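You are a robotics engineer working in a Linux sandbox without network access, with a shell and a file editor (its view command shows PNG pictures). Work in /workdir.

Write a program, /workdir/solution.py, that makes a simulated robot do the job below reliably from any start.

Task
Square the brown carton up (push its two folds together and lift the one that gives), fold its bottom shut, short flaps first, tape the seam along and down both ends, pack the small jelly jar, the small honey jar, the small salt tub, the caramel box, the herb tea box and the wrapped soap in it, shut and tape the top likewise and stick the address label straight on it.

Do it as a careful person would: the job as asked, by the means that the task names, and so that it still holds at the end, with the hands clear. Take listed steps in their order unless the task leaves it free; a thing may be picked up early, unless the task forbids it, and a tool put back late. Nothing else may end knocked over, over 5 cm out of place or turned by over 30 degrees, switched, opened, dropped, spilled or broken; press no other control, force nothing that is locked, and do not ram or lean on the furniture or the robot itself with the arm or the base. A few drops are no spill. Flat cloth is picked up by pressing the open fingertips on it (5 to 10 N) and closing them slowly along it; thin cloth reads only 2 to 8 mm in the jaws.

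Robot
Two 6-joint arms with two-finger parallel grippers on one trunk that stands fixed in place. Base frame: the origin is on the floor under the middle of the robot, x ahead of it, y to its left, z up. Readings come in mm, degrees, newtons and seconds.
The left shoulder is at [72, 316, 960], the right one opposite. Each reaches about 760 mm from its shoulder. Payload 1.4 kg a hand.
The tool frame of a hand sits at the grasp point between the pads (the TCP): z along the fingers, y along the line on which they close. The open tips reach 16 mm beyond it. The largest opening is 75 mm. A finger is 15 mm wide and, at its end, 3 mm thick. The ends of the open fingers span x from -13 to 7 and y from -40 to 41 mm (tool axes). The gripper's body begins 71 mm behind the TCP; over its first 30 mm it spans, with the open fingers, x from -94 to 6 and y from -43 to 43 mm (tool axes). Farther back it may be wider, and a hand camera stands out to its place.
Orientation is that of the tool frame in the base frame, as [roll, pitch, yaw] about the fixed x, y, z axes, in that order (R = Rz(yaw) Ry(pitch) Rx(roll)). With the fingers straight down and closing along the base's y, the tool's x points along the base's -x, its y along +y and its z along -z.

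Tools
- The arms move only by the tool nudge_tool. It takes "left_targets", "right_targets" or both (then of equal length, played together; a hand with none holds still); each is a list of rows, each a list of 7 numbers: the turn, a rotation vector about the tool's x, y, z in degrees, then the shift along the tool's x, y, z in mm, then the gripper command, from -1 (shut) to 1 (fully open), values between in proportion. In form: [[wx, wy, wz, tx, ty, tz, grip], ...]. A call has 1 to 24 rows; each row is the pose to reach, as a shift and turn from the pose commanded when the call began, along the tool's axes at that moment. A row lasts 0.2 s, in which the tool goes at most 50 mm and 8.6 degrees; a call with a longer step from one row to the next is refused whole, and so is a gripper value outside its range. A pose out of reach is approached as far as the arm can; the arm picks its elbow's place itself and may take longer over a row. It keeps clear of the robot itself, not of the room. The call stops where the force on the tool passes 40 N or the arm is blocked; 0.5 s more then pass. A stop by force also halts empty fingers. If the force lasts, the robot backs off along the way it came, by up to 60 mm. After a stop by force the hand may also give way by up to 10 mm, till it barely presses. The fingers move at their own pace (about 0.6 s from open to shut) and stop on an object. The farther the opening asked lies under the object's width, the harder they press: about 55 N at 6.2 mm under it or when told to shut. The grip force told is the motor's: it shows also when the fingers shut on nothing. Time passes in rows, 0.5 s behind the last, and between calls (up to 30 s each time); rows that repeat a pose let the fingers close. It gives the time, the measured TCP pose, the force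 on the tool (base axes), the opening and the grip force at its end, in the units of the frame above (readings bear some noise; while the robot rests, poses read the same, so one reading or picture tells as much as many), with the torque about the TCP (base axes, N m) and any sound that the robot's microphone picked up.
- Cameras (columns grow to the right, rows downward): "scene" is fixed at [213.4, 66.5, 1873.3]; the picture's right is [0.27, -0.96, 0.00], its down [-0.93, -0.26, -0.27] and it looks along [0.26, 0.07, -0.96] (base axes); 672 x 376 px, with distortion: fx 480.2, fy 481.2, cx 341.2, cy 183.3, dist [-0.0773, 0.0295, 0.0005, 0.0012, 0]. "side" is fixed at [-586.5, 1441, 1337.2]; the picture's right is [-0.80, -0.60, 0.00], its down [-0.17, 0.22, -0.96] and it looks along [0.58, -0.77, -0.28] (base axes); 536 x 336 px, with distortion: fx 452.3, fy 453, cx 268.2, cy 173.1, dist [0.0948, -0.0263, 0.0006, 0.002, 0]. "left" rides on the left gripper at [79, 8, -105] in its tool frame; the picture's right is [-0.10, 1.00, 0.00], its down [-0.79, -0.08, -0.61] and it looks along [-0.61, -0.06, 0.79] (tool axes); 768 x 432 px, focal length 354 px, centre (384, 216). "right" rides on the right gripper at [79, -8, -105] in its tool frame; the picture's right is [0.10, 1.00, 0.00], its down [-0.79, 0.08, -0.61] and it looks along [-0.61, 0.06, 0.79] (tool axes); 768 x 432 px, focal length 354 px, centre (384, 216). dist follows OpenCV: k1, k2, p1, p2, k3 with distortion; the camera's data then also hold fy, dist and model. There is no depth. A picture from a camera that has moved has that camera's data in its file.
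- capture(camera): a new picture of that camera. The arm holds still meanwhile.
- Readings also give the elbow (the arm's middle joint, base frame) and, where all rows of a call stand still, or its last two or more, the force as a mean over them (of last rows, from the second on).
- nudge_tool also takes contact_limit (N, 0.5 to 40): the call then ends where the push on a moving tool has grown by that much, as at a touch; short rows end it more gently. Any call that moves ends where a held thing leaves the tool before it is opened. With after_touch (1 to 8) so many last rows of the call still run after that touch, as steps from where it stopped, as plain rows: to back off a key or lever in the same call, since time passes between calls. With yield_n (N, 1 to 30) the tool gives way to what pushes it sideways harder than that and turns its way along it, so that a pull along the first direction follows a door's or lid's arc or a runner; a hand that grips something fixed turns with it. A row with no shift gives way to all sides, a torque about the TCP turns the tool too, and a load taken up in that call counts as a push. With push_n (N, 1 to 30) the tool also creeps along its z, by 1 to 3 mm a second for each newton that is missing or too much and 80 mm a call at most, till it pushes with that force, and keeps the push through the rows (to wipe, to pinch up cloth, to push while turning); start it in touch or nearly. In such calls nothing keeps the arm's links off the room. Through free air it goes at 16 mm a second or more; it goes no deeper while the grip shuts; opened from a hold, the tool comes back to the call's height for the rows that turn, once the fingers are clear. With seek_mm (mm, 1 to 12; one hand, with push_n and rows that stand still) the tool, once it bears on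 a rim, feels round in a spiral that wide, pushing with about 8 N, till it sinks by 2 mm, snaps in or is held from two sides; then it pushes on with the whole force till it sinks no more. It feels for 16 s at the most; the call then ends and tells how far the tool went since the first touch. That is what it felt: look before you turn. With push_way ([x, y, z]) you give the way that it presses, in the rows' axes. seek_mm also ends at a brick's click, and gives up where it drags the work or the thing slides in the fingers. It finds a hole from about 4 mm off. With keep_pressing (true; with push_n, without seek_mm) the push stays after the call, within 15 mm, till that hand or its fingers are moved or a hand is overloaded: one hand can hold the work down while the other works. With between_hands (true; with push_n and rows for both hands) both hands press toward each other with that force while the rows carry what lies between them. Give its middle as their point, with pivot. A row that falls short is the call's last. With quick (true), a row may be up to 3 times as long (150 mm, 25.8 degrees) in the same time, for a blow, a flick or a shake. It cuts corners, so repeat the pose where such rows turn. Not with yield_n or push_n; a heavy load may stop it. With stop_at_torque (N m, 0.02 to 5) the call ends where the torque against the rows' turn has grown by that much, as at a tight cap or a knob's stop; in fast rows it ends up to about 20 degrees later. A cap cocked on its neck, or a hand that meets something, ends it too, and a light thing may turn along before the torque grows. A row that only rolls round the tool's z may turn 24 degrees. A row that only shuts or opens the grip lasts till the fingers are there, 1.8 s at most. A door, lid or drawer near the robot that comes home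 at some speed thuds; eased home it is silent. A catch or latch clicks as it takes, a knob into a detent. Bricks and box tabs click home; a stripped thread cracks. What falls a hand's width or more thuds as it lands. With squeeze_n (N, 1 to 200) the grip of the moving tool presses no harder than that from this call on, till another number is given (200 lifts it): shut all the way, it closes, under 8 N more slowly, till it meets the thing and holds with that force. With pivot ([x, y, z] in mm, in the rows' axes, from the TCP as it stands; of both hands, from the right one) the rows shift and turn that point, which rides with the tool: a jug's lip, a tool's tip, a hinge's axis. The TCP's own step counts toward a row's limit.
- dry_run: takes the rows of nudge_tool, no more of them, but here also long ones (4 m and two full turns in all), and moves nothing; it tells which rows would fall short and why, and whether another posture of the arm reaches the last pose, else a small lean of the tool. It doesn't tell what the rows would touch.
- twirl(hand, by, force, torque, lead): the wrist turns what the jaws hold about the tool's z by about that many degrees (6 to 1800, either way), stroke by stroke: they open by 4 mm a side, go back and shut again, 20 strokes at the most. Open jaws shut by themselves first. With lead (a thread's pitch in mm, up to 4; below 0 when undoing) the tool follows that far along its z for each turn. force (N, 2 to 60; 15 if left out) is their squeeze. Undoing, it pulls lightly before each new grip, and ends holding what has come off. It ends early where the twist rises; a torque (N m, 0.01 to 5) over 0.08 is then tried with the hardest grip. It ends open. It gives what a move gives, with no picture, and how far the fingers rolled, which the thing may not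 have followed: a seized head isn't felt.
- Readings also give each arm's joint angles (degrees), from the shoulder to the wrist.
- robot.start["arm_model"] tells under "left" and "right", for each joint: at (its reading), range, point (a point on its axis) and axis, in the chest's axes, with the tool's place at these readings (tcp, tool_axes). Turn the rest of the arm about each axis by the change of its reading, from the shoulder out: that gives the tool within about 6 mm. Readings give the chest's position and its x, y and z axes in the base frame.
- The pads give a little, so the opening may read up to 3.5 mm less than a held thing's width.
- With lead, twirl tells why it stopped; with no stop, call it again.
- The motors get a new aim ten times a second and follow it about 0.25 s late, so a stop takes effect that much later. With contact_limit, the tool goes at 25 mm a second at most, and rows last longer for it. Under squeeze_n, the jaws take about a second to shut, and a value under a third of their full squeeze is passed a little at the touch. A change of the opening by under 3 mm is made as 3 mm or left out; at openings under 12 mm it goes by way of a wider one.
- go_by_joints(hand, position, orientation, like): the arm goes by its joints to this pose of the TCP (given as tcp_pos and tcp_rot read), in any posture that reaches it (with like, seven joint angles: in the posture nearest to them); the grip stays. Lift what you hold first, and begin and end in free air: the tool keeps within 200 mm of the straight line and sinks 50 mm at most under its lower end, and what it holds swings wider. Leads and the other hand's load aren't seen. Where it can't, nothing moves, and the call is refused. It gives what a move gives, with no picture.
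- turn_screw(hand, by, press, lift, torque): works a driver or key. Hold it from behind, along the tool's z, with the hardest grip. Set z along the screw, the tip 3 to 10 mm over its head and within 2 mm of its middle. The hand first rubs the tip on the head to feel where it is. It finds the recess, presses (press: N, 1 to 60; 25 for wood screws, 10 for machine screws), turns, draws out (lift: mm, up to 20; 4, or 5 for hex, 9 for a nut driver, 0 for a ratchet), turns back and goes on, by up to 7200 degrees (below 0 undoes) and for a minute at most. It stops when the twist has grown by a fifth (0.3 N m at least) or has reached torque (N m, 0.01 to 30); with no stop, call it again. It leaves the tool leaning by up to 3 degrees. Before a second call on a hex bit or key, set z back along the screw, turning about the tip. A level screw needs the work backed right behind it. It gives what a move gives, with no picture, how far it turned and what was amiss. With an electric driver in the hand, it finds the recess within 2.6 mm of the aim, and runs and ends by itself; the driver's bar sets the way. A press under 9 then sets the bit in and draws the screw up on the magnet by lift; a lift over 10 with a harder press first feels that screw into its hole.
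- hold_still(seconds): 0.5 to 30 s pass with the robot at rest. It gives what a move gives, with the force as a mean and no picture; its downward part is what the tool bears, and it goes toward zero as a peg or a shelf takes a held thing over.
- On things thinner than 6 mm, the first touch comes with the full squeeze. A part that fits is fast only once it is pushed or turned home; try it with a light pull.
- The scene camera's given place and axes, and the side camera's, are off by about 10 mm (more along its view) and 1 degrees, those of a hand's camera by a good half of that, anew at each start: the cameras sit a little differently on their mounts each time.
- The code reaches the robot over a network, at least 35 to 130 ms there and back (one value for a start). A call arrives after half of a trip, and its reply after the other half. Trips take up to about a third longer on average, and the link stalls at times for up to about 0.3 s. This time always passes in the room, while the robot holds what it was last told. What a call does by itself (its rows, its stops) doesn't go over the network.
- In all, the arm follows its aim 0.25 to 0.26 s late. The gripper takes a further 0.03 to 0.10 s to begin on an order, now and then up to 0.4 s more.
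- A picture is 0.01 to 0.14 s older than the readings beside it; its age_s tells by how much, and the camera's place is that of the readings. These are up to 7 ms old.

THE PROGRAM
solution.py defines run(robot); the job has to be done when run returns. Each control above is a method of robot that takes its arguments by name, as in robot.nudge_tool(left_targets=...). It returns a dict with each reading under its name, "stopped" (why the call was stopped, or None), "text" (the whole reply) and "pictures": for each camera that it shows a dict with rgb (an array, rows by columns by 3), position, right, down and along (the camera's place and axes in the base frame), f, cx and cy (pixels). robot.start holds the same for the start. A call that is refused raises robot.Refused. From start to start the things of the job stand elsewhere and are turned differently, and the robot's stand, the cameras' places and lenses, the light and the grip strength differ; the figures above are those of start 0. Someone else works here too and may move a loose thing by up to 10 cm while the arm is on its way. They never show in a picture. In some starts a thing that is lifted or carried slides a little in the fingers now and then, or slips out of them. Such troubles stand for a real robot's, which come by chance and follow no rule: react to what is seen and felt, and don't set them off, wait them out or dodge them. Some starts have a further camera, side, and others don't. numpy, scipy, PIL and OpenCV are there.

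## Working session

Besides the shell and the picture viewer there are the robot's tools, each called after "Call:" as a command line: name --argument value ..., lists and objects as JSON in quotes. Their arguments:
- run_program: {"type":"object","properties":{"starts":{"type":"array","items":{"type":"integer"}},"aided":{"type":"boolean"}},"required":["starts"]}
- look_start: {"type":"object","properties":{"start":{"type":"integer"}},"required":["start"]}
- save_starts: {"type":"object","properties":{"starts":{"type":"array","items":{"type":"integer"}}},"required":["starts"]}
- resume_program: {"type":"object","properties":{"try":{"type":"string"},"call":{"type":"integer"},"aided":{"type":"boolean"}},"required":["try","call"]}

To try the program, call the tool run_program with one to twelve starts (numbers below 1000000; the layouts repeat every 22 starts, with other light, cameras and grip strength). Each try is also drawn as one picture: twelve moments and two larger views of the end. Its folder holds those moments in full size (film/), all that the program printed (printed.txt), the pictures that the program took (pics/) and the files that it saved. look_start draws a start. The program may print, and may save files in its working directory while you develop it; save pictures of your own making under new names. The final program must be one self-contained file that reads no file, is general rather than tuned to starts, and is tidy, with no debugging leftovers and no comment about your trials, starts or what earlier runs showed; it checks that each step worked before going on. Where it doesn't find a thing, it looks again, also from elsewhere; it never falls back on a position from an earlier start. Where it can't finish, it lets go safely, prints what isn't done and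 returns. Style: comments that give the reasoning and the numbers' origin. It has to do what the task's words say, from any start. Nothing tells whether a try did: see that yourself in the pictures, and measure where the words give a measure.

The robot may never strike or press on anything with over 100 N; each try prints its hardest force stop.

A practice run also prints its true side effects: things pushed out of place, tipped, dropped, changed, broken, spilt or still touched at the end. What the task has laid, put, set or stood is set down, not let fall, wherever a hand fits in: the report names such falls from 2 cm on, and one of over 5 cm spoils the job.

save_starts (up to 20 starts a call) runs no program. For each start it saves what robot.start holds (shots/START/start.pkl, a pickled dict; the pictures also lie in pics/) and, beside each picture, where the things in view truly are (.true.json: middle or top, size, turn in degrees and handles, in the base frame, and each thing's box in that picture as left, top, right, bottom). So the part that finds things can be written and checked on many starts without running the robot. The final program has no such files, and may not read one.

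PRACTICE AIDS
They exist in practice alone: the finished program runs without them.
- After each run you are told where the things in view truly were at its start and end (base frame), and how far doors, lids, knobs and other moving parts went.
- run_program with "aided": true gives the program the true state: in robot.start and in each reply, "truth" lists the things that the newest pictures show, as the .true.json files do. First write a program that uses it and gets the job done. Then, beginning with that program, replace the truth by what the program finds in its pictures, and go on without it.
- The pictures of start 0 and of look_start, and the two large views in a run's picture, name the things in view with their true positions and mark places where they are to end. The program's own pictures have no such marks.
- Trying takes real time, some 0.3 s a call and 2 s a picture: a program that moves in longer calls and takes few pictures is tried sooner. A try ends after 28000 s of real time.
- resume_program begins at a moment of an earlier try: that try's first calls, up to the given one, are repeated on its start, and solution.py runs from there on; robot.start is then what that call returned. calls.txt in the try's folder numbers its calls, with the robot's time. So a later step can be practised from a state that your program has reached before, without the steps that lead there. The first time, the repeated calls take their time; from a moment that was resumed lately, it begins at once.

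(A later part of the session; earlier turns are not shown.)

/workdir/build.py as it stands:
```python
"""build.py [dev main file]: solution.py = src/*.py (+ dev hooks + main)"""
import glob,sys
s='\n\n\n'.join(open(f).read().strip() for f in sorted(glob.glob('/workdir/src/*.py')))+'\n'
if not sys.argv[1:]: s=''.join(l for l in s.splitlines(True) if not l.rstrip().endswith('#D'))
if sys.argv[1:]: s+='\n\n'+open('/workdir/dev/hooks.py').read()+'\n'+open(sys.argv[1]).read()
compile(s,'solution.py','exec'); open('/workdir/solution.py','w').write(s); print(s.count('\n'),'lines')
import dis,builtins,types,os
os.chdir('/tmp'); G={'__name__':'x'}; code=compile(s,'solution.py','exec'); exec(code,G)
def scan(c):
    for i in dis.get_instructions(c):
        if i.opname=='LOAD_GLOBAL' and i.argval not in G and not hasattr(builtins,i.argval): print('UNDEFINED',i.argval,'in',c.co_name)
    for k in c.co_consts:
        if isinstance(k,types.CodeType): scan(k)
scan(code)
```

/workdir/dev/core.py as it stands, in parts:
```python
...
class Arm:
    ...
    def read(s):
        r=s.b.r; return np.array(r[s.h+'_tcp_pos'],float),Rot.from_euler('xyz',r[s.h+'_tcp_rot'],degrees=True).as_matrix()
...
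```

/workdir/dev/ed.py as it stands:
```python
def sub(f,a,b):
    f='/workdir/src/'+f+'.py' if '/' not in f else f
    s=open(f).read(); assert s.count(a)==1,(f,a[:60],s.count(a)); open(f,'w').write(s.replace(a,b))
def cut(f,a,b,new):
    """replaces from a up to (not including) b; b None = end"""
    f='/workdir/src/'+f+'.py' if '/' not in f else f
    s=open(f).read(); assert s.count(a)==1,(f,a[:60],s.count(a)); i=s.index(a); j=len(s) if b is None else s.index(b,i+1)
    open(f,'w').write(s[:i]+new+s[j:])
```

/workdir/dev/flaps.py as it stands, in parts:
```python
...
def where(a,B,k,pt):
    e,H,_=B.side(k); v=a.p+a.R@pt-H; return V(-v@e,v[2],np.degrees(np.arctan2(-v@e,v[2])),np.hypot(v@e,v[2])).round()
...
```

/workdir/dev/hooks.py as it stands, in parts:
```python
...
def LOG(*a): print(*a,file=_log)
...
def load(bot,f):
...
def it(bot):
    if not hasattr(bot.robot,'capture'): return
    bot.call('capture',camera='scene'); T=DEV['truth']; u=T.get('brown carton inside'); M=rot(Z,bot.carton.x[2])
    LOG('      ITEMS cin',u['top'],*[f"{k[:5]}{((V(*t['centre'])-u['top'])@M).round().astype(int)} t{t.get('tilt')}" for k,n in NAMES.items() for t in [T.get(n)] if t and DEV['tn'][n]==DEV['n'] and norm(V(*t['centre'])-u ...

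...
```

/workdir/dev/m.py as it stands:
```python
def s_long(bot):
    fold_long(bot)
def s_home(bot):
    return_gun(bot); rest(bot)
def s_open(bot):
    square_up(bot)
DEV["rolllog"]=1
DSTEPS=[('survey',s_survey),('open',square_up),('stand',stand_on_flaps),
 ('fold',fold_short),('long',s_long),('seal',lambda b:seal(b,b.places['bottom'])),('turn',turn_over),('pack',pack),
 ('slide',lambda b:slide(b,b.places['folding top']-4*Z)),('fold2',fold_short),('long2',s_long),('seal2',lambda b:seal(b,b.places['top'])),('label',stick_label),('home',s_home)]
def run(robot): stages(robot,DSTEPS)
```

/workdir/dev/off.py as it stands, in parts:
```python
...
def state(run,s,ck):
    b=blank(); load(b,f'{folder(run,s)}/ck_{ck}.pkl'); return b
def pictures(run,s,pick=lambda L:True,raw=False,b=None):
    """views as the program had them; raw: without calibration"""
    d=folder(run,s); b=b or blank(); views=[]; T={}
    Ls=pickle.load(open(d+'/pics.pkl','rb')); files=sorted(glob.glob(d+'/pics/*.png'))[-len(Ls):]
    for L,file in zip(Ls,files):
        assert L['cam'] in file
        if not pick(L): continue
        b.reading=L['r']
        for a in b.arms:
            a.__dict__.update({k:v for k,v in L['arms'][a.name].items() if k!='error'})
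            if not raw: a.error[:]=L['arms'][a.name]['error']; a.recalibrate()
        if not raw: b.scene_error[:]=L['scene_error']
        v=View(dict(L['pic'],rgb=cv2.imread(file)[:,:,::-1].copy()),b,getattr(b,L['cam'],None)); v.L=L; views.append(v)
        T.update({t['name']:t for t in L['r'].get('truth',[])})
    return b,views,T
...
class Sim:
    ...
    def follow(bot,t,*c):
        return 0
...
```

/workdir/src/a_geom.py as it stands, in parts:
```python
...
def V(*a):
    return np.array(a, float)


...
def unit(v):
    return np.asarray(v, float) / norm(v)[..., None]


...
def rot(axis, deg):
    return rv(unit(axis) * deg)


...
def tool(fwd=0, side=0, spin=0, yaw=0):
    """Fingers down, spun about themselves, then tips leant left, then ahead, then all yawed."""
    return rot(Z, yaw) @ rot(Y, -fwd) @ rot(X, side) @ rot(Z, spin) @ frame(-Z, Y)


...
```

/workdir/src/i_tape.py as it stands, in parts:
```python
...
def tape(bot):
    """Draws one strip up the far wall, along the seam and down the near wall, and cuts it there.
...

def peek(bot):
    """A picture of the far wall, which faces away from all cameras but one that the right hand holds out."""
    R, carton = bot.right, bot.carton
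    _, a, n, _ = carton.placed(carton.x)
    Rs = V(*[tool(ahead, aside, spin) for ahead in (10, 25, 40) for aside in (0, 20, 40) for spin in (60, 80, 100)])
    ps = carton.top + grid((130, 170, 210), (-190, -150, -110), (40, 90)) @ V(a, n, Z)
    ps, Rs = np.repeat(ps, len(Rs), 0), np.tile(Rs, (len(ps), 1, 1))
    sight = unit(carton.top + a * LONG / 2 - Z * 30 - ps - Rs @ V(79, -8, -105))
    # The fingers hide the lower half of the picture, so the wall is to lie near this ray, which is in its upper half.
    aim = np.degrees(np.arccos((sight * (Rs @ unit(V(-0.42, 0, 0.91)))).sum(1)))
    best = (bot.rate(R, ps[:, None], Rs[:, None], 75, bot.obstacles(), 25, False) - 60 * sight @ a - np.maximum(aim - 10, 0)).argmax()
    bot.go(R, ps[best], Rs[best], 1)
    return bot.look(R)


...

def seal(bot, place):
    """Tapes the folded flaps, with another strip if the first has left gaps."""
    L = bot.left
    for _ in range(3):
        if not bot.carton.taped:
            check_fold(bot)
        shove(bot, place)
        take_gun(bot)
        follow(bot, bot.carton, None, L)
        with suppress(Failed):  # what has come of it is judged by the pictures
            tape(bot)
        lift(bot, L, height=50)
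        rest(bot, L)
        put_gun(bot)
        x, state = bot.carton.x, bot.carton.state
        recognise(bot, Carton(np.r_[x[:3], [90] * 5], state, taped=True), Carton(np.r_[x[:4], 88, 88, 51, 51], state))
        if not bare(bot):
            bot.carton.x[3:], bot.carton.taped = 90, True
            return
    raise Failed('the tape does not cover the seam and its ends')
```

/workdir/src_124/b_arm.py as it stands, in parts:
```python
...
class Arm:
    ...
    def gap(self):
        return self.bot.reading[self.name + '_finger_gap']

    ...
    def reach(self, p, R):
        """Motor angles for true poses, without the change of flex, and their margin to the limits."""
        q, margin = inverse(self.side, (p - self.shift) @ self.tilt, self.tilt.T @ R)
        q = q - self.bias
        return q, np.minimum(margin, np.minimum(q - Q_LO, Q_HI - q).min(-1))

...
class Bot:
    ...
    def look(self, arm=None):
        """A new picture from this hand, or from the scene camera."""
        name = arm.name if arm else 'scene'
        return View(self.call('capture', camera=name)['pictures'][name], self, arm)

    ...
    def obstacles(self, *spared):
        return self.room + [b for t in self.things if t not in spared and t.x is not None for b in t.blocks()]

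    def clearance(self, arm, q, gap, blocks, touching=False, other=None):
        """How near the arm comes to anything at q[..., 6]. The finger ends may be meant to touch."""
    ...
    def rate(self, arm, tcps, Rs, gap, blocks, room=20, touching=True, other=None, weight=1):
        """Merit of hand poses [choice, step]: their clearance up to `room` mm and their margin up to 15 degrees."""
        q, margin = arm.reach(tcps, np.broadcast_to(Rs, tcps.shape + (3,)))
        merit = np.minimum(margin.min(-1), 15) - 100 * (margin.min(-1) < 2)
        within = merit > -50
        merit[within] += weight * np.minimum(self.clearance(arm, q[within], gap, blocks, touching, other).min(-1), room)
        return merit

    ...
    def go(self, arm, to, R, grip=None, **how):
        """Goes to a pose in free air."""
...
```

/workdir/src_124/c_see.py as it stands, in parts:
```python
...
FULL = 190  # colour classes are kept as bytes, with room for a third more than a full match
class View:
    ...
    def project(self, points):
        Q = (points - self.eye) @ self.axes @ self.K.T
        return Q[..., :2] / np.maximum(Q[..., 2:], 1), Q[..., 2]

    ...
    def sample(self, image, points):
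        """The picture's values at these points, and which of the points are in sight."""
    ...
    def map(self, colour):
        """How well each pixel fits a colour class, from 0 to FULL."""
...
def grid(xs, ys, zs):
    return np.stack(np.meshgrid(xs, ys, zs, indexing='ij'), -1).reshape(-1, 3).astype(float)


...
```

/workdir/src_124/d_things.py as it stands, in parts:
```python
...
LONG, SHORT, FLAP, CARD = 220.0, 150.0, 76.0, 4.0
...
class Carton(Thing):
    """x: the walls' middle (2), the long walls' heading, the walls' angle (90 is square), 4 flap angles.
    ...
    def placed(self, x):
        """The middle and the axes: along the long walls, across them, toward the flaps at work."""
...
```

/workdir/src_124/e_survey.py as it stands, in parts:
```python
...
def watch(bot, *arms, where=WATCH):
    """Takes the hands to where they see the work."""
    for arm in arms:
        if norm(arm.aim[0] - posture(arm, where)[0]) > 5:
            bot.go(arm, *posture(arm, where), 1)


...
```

View /workdir/v/z.png

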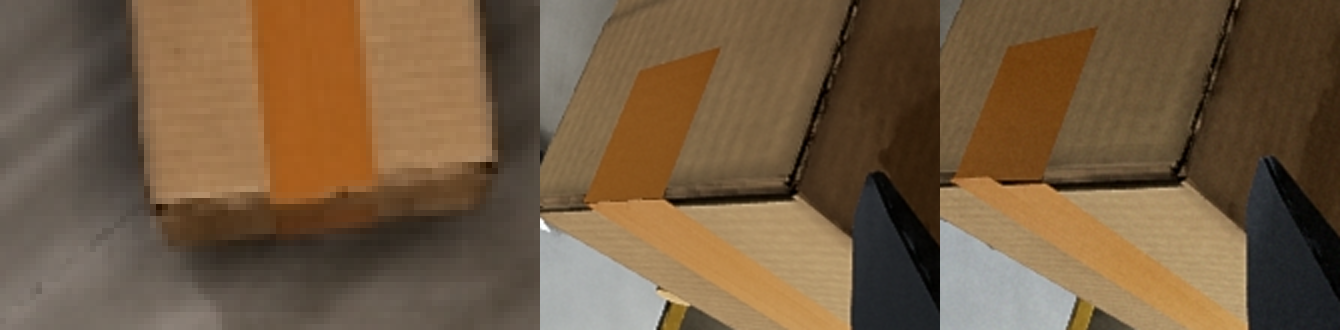

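```bash
cd /workdir && sed -n 1,30p src/e_survey.py; grep -n "def rate" -A26 src/b_arm.py; cat > dev/bt.py <<'E'
exec(open('/workdir/dev/off.py').read())
out=[]
for run in (117,122):
  for d in sorted(glob.glob(f'/workdir/runs/{run}_start*')):
    s=int(d.split('start')[1]); Ls=pickle.load(open(d+'/pics.pkl','rb')); cams=''.join(L['cam'][0] for L in Ls)
    for i in range(len(Ls)-6):
        if cams[i:i+7]=='rslrslr' and Ls[i]['stage'].startswith('seal') and Ls[i+6]['n']-Ls[i+1]['n']==5 and Ls[i]['n']-Ls[i-1]['n']>1:
            ns={Ls[i+k]['n'] for k in(0,4,5,6)}; b,vs,T=pictures(run,s,lambda L:L['n'] in ns)
            _,name,state_,x=Ls[i+6]['things'][0]; c=Carton(x,state_,taped=True); turn=rot(Z,x[2]); row=[]
            places=[(X*a,Z) for a in range(-100,101,20)]+[(X*e*(LONG/2+CARD)-Z*h,X*e) for e in(1,-1) for h in(10,18,26,34,42,50,58)]
            for p,n in places:
                P=c.top+(p+grid([0],np.arange(-60,61,4),[0]))@turn.T; r=[]
                for v in vs:
                    val,seen=v.sample(v.map(warmth),P); e=v.eye-P[15]
                    r.append((v.K[0,0]*(e@turn@n)/(e@e),seen[:19].all() or seen[12:].all(),(np.median(val[12:19])-np.percentile(val[seen],20))/FULL if seen.any() else 0))
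                row.append(r)
            out.append((run,s,Ls[i]['stage'],np.array(row,float)))
pickle.dump(out,open('/tmp/bt.pkl','wb'))
A=np.array([o[3] for o in out]); print(A.shape)
for k,nm in enumerate(('peek','scene','left','right')):
    print(nm,'px/mm top',np.percentile(A[:,:11,k,0],[0,50,100]).round(2).tolist(),'far',np.percentile(A[:,13,k,0],[0,50,100]).round(2).tolist(),'near',np.percentile(A[:,20,k,0],[0,50,100]).round(2).tolist(),'seen far/near',A[:,13,k,1].mean().round(2),A[:,20,k,1].mean().round(2))
ok=(A[...,0]>0.2)&(A[...,1]>0); C=np.where(ok,A[...,2],-1).max(-1)
for o,c in zip(out,C):
    if o[2]=='seal' or c.min()<.1: print(o[0],o[1],o[2],int(100*c[:11].min()),(100*c[11:18]).astype(int).tolist(),(100*c[18:]).astype(int).tolist())
E
OMP_NUM_THREADS=1 python3 dev/bt.py
```

```text
# =====================================================================================
# Looking round. The hands take pictures of the flat carton from very different postures:
# as it must come out at one place in all of them, they tell each arm's errors.
# =====================================================================================
# Postures of the right hand, which the left one takes mirrored: TCP, then lean ahead, lean aside, spin, yaw.
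REST = (240, -330, 990, 5, 0, 0, 0)
NEAR, FAR = (310, -350, 975, -6, 0, 0, -8), (400, -320, 960, 5, 10, -35, 0)
WIDE, WIDE_FAR = (310, -500, 990, 0, 0, 0, -35), (420, -480, 980, 10, 0, -20, -20)  # the left side has no fence
SIDEWAYS, AHEAD, ROLLED = (350, -290, 935, 0, 40, 30, 0), (290, -300, 980, 40, -10, 20, 0), (340, -300, 950, 40, 20, 100, 0)
ACROSS, OVER, BEYOND = (350, -30, 910, 30, 40, -30, 0), (330, -40, 920, 20, -20, 30, 0), (490, -40, 950, 40, 10, 90, 0)
WATCH = (300, -240, 1000, 25, 0, 0, 48)  # shows the middle of the table and doesn't hide it from above
ASIDE = (300, -335, 1000, 25, 0, 0, 56)  # the same, and clear of the other hand with the carton
ROUND = ((WIDE, NEAR), (WIDE_FAR, FAR), (SIDEWAYS, ACROSS), (ROLLED, OVER), (ROLLED, BEYOND), (AHEAD, ROLLED),
         (OVER, ROLLED), (BEYOND, AHEAD), (ACROSS, SIDEWAYS), (NEAR, REST))


def posture(arm, numbers):
    x, y, z, ahead, aside, spin, yaw = numbers
    return V(x, y * arm.side, z), tool(ahead, aside * arm.side, spin * arm.side, yaw * arm.side)


def rest(bot, *arms, grip=None):
    """Takes the hands out of the way of the work and of the scene camera."""
    for arm in arms or bot.arms:
        if norm(arm.aim[0] - posture(arm, REST)[0]) > 5:
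            bot.go(arm, *posture(arm, REST), grip)


def look_round(bot):
    views = []
311:    def rate(self, arm, tcps, Rs, gap, blocks, room=20, touching=True, other=None, weight=1):
312-        """Merit of hand poses [choice, step]: their clearance up to `room` mm and their margin up to 15 degrees."""
313-        q, margin = arm.reach(tcps, np.broadcast_to(Rs, tcps.shape + (3,)))
314-        merit = np.minimum(margin.min(-1), 15) - 100 * (margin.min(-1) < 2)
315-        within = merit > -50
316-        merit[within] += weight * np.minimum(self.clearance(arm, q[within], gap, blocks, touching, other).min(-1), room)
317-        return merit
318-
319-    def route(self, arm, to, R, grip=None, point=0 * X, spared=()):
320-        """Rows to a pose, by way of the two detours that keep best clear of everything (30 mm if they can)."""
321-        grip = arm.grip if grip is None else grip
322-        gap, blocks = (max(grip, arm.grip) + 1) * 37.5, self.obstacles(*spared)
323-        R = arm.within_reach(to, R, point)
324-        goal = arm.reach(to - R @ point, R)[0]
325-
326-        def cost(qa, qb, count):
327-            q = qa[..., None, :] + (qb - qa)[..., None, :] * np.linspace(0, 1, count)[:, None]
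328-            p, Rs, _ = forward(arm.side, q)
329-            turn = np.arccos(np.clip(((Rs[..., 1:, :, :] * Rs[..., :-1, :, :]).sum((-1, -2)) - 1) / 2, -1, 1))
330-            rows = np.maximum(norm(np.diff(p, axis=-2)) / 44, np.degrees(turn) / 7.8).sum(-1)
331-            near = np.maximum(0, 30 - self.clearance(arm, q, gap, blocks))
332-            return rows * (1 + (near ** 2 / 60 + 3 * np.maximum(0, near - 24)).mean(-1)) + 0.3 * (rows > 0.01)
333-
334-        outs, ins = arm.detours(arm.reach(*arm.aim)[0]), arm.detours(goal)
335-        total = cost(outs[0], outs, 5)[:, None] + cost(outs[:, None], ins[None], 12) + cost(ins, goal, 5)
336-        i, j = np.unravel_index(total.argmin(), total.shape)
337-        ways = [arm.real(q) for q in [outs[i]] * bool(i) + [ins[j]] * bool(j)] + [(to - R @ point, R)]Traceback (most recent call last):
  File "/workdir/dev/bt.py", line 8, in <module>
    ns={Ls[i+k]['n'] for k in(0,4,5,6)}; b,vs,T=pictures(run,s,lambda L:L['n'] in ns)
                                                ~~~~~~~~^^^^^^^^^^^^^^^^^^^^^^^^^^^^^
  File "<string>", line 16, in pictures
AssertionError
```

```bash
cd /workdir && sed -i "s|files=sorted(glob.glob(d+'/pics/\*.png'))\[-len(Ls):\]|files=sorted(glob.glob(d+'/pics/*.png'),key=lambda f:int(os.path.basename(f).split('_')[0]))[-len(Ls):]|" dev/off.py && OMP_NUM_THREADS=1 python3 dev/bt.py
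```

```text
(47, 25, 4, 3)
peek px/mm top [0.12, 0.23, 0.41] far [0.57, 0.68, 0.75] near [-0.73, -0.68, -0.64] seen far/near 1.0 0.02
scene px/mm top [0.22, 0.33, 0.47] far [-0.2, -0.12, 0.03] near [-0.11, 0.06, 0.12] seen far/near 1.0 1.0
left px/mm top [0.14, 0.28, 0.44] far [-0.56, -0.53, -0.45] near [0.51, 0.66, 0.7] seen far/near 1.0 0.77
right px/mm top [0.28, 0.35, 0.52] far [-0.4, -0.28, -0.24] near [-0.21, -0.08, 0.01] seen far/near 0.09 0.53
117 110 seal 16 [25, 25, 25, 26, 26, 25, 7] [-100, -100, -100, 26, 26, 26, 14]
117 112 seal 13 [27, 26, 26, 26, 26, 26, 15] [24, 23, 22, 22, 23, 22, 9]
117 113 seal 14 [25, 25, 24, 25, 25, 25, 12] [-100, -100, -100, -100, -100, 26, 10]
117 114 seal 15 [24, 24, 23, 24, 24, 24, 23] [-100, -100, 24, 27, 26, 26, 17]
117 115 seal 11 [19, 18, 19, 20, 22, 23, 23] [-100, -100, -100, -100, -100, -100, -100]
117 115 seal2 15 [19, 18, 18, 18, 19, 20, 20] [-100, -100, 24, 25, 24, 23, 22]
117 116 seal 15 [23, 23, 24, 24, 23, 23, 20] [20, 20, 20, 20, 20, 20, 16]
117 117 seal 17 [22, 22, 23, 24, 24, 24, 22] [-100, -100, -100, 24, 24, 24, 20]
117 118 seal 0 [0, 0, 0, 0, 0, 0, 0] [0, 0, 0, 0, 0, 0, 0]
117 118 seal 13 [26, 25, 25, 25, 26, 26, 26] [25, 24, 23, 23, 24, 25, 20]
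117 120 seal 16 [24, 23, 23, 22, 23, 23, 23] [26, 24, 24, 24, 24, 24, 15]
117 90 seal 0 [0, 0, 0, 0, 0, 0, 0] [-100, -100, 0, 0, 0, 0, 0]
117 90 seal 11 [25, 25, 25, 25, 24, 25, 2] [-100, -100, 27, 26, 27, 26, 11]
122 121 seal 20 [28, 27, 27, 28, 26, 27, 16] [-100, -100, -100, -100, 25, 26, 13]
122 122 seal 14 [25, 23, 24, 25, 26, 27, 5] [30, 28, 29, 28, 28, 28, 28]
122 123 seal 12 [24, 24, 25, 27, 27, 28, 25] [23, 23, 22, 23, 23, 22, 7]
122 124 seal 22 [21, 22, 22, 22, 23, 22, 0] [-100, -100, -100, 27, 28, 27, 22]
122 125 seal 19 [27, 27, 27, 26, 26, 25, 15] [-100, -100, -100, -100, 24, 26, 20]
122 126 seal 17 [26, 26, 25, 26, 27, 28, 24] [27, 25, 26, 26, 27, 26, 16]
122 127 seal 15 [28, 28, 28, 28, 28, 27, 27] [-100, -100, -100, -100, -100, -100, -100]
122 128 seal 13 [23, 22, 22, 21, 20, 20, 13] [-100, -100, 27, 28, 27, 27, 21]
122 129 seal 0 [26, 26, 26, 27, 26, 27, 21] [0, 4, 23, 23, 23, 23, 14]
122 130 seal 21 [24, 24, 25, 25, 24, 24, 17] [26, 26, 25, 25, 26, 26, 20]
122 131 seal 0 [0, 0, 0, 0, 0, 0, 0] [-100, -100, -100, -100, 0, 0, 0]
122 131 seal 1 [23, 23, 23, 23, 23, 24, 23] [-100, -100, -100, 0, 0, 0, 0]
122 131 seal 16 [24, 24, 23, 23, 23, 23, 24] [-100, -100, -100, -100, -100, 25, 11]
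122 141 seal 17 [21, 21, 21, 22, 22, 23, 23] [24, 24, 23, 24, 23, 23, 14]
```

```bash
cd /workdir && grep -n "^def grid" -A4 src/*.py; python3 - <<'E'
exec(open('dev/ed.py').read())
cut('i_tape','def peek(bot):','def seal(bot, place):','''def peek(bot, arm, offsets, leans):
    """A picture of the end wall on this arm's side, which is seen whole and from the front only by a hand held out for it.

    The hand takes the best of these offsets from the carton's top, in the carton's axes, and of these leans.
    """
    carton = bot.carton
    _, a, n, _ = carton.placed(carton.x)
    ps, Rs, outward = carton.top + offsets @ V(a, n, Z), V(*[tool(*lean) for lean in leans]), a * arm.side
    ps, Rs = np.repeat(ps, len(Rs), 0), np.tile(Rs, (len(ps), 1, 1))
    sight = unit(carton.top + outward * LONG / 2 - Z * 30 - ps - Rs @ V(79, -8 * arm.side, -105))
    # The fingers hide the lower half of the picture, so the wall is to lie near this ray, which is in its upper half.
    aim = np.degrees(np.arccos((sight * (Rs @ unit(V(-0.42, 0, 0.91)))).sum(1)))
    merit = bot.rate(arm, ps[:, None], Rs[:, None], 75, bot.obstacles(), 25, False) - 60 * sight @ outward - np.maximum(aim - 10, 0)
    LOG('   peek', arm.name, ps[merit.argmax()].round(), merit.max().round(), aim[merit.argmax()].round())  #D
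    bot.go(arm, ps[merit.argmax()], Rs[merit.argmax()], 1)
    return bot.look(arm)


def bare(bot):
    """The number of places on the seam and down the end walls at which no picture shows tape.

    Tape is at least 0.1 warmer than the card beside it, in any light. Half of that will do, in any view that has a pixel
    for every 5 mm of the face: in a coarser one, tape on the next face blurs over a gap.
    """
    carton = bot.carton
    views = [peek(bot, bot.left, grid((-330, -290, -250), (40, 90, 140), (90, 140)), grid((30, 40, 50), [0], [0], (-65, -50, -35))),
             peek(bot, bot.right, grid((130, 170, 210), (-190, -150, -110), (40, 90)), grid((10, 25, 40), (0, 20, 40), (60, 80, 100)))]
    watch(bot, *bot.arms)
    follow(bot, carton, None, *bot.arms)
    views += [bot.look(camera) for camera in (None, *bot.arms)]
    turn, count = rot(Z, carton.x[2]), 0
    places = [(X * along, Z) for along in np.linspace(-102, 102, 13)]
    places += [(X * end * (LONG / 2 + CARD) - Z * down, X * end) for end in (1, -1) for down in (12, 27, 42)]
    log = []  #D
    for place, normal in places:
        points, contrast = carton.top + (place + grid([0], np.arange(-60, 61, 4), [0])) @ turn.T, 0
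        for view in views:
            (values, seen), sight = view.sample(view.map(warmth), points), view.eye - points[15]
            if (seen[:19].all() or seen[12:].all()) and view.K[0, 0] * (sight @ turn @ normal) / (sight @ sight) > 0.2:
                contrast = max(contrast, (np.median(values[12:19]) - np.percentile(values[seen], 20)) / FULL)
        count += contrast < 0.05
        log.append(int(100 * contrast))  #D
    LOG('   tape', *log)  #D
    return count


''')
sub('i_tape','''    L = bot.left
    for _ in range(3):
        if not bot.carton.taped:''','''    L = bot.left
    for _ in range(5):
        if not bot.carton.taped:''')
E
cat > dev/pk.py <<'E'
exec(open('/workdir/dev/off.py').read())
import itertools
for run in (117,122):
  for d in sorted(glob.glob(f'/workdir/runs/{run}_start*')):
    s=int(d.split('start')[1])
    for ck in ('turn','label'):
        if not os.path.exists(f'{d}/ck_{ck}.pkl'): continue
        b,vs,T=pictures(run,s,lambda L:L['stage']==('seal' if ck=='turn' else 'seal2') and L['cam']=='left'); v=vs[-1]; r=b.reading
        b=state(run,s,ck); b.reading=r; got=[]
        b.go=lambda arm,p,R,g: got.append((p,R)); b.look=lambda a:None; LOG=lambda *a:None
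        peek(b,b.left,grid((-330,-290,-250),(40,90,140),(90,140)),grid((30,40,50),[0],[0],(-65,-50,-35)))
        p,R=got[0]; q,m=b.left.reach(p,R); c=b.carton; turn=rot(Z,c.x[2])
        v.eye,v.axes=p+R@v.mount[0],R@v.mount[1]; P=c.top+(grid([-114],np.arange(-60,61,4),(-12,-42)))@turn.T
        px,_=v.project(P); e=v.eye-P.mean(0)
        print(run,s,ck,c.x[:3].round(),p.round(),'margin',round(m),'clear',round(b.clearance(b.left,q[None],75,b.obstacles(),False).min()),'px',px.min(0).round(),px.max(0).round(),'res',round(354*(-e@turn[:,0])/(e@e),2))
E
OMP_NUM_THREADS=1 python3 dev/pk.py | awk '{$1="";print}' | cut -c1-150 | awk 'NR%2==1 || NR>40'
```

```text
src/c_see.py:272:def grid(xs, ys, zs):
src/c_see.py-273-    return np.stack(np.meshgrid(xs, ys, zs, indexing='ij'), -1).reshape(-1, 3).astype(float)
src/c_see.py-274-
src/c_see.py-275-
src/c_see.py-276-def find_mount(arm, views):Traceback (most recent call last):
  File "/workdir/dev/pk.py", line 11, in <module>
    peek(b,b.left,grid((-330,-290,-250),(40,90,140),(90,140)),grid((30,40,50),[0],[0],(-65,-50,-35)))
                                                              ~~~~^^^^^^^^^^^^^^^^^^^^^^^^^^^^^^^^^^
TypeError: grid() takes 3 positional arguments but 4 were given
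```

```bash
cd /workdir && python3 - <<'E'
exec(open('dev/ed.py').read())
sub('c_see','''def grid(xs, ys, zs):
    return np.stack(np.meshgrid(xs, ys, zs, indexing='ij'), -1).reshape(-1, 3).astype(float)''','''def grid(*axes):
    return np.stack(np.meshgrid(*axes, indexing='ij'), -1).reshape(-1, len(axes)).astype(float)''')
E
OMP_NUM_THREADS=1 python3 dev/pk.py | awk '{$1="";print}' | cut -c1-150 | awk 'NR%2==1 || NR>40'
```

```text
 110 turn [477. -43. -31.] [213. 159. 989.] margin 32 clear 74 px [309. 87.] [428. 130.] res 0.89
 112 turn [467. -33. -32.] [208. 176. 989.] margin 29 clear 74 px [301. 88.] [421. 131.] res 0.89
 113 turn [463. -36. -32.] [205. 174. 989.] margin 29 clear 74 px [301. 87.] [421. 130.] res 0.89
 114 turn [473. -54. -33.] [217. 158. 989.] margin 32 clear 74 px [299. 88.] [419. 130.] res 0.89
 115 turn [ 493. -135. -38.] [258. 100. 989.] margin 38 clear 74 px [276. 91.] [398. 130.] res 0.9
 116 turn [465. -27. -30.] [201. 174. 989.] margin 29 clear 71 px [309. 87.] [428. 131.] res 0.89
 117 turn [462. -41. -33.] [208. 174. 989.] margin 31 clear 74 px [297. 88.] [417. 131.] res 0.89
 118 turn [488. -35. -33.] [232. 177. 989.] margin 32 clear 74 px [299. 88.] [419. 130.] res 0.89
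 120 turn [488. -45. -34.] [236. 172. 989.] margin 33 clear 74 px [295. 89.] [415. 131.] res 0.89
 90 turn [463. -32. -33.] [207. 180. 989.] margin 28 clear 74 px [299. 87.] [419. 130.] res 0.89
 121 turn [458. -27. -31.] [196. 178. 989.] margin 28 clear 74 px [306. 88.] [425. 131.] res 0.89
 122 label [505. -45. -32.] [247. 164. 917.] margin 25 clear 25 px [309. 133.] [423. 172.] res 0.86
 123 label [492. -51. -33.] [238. 163. 917.] margin 25 clear 25 px [306. 133.] [420. 171.] res 0.86
 124 label [505. -52. -32.] [246. 157. 917.] margin 25 clear 25 px [309. 133.] [423. 172.] res 0.86
 125 label [502. -49. -31.] [242. 157. 917.] margin 24 clear 25 px [312. 132.] [427. 172.] res 0.85
 126 label [501. -48. -34.] [251. 171. 917.] margin 25 clear 25 px [301. 134.] [416. 171.] res 0.86
 127 label [507. -52. -33.] [251. 160. 917.] margin 25 clear 25 px [307. 133.] [421. 171.] res 0.86
 128 label [487. -71. -33.] [233. 143. 917.] margin 25 clear 25 px [305. 133.] [420. 172.] res 0.86
 129 label [494. -50. -31.] [230. 153. 917.] margin 25 clear 25 px [316. 132.] [430. 172.] res 0.85
 130 label [510. -48. -30.] [244. 151. 917.] margin 26 clear 25 px [318. 131.] [432. 172.] res 0.85
 131 label [505. -45. -29.] [236. 150. 917.] margin 25 clear 25 px [322. 131.] [435. 172.] res 0.85
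 141 turn [473. -49. -36.] [229. 177. 989.] margin 32 clear 74 px [285. 90.] [407. 130.] res 0.89
 141 label [491. -51. -34.] [238. 165. 917.] margin 25 clear 25 px [304. 134.] [418. 172.] res 0.86
```

```bash
cd /workdir && python3 build.py dev/m.py
```

```text
3163 lines
```

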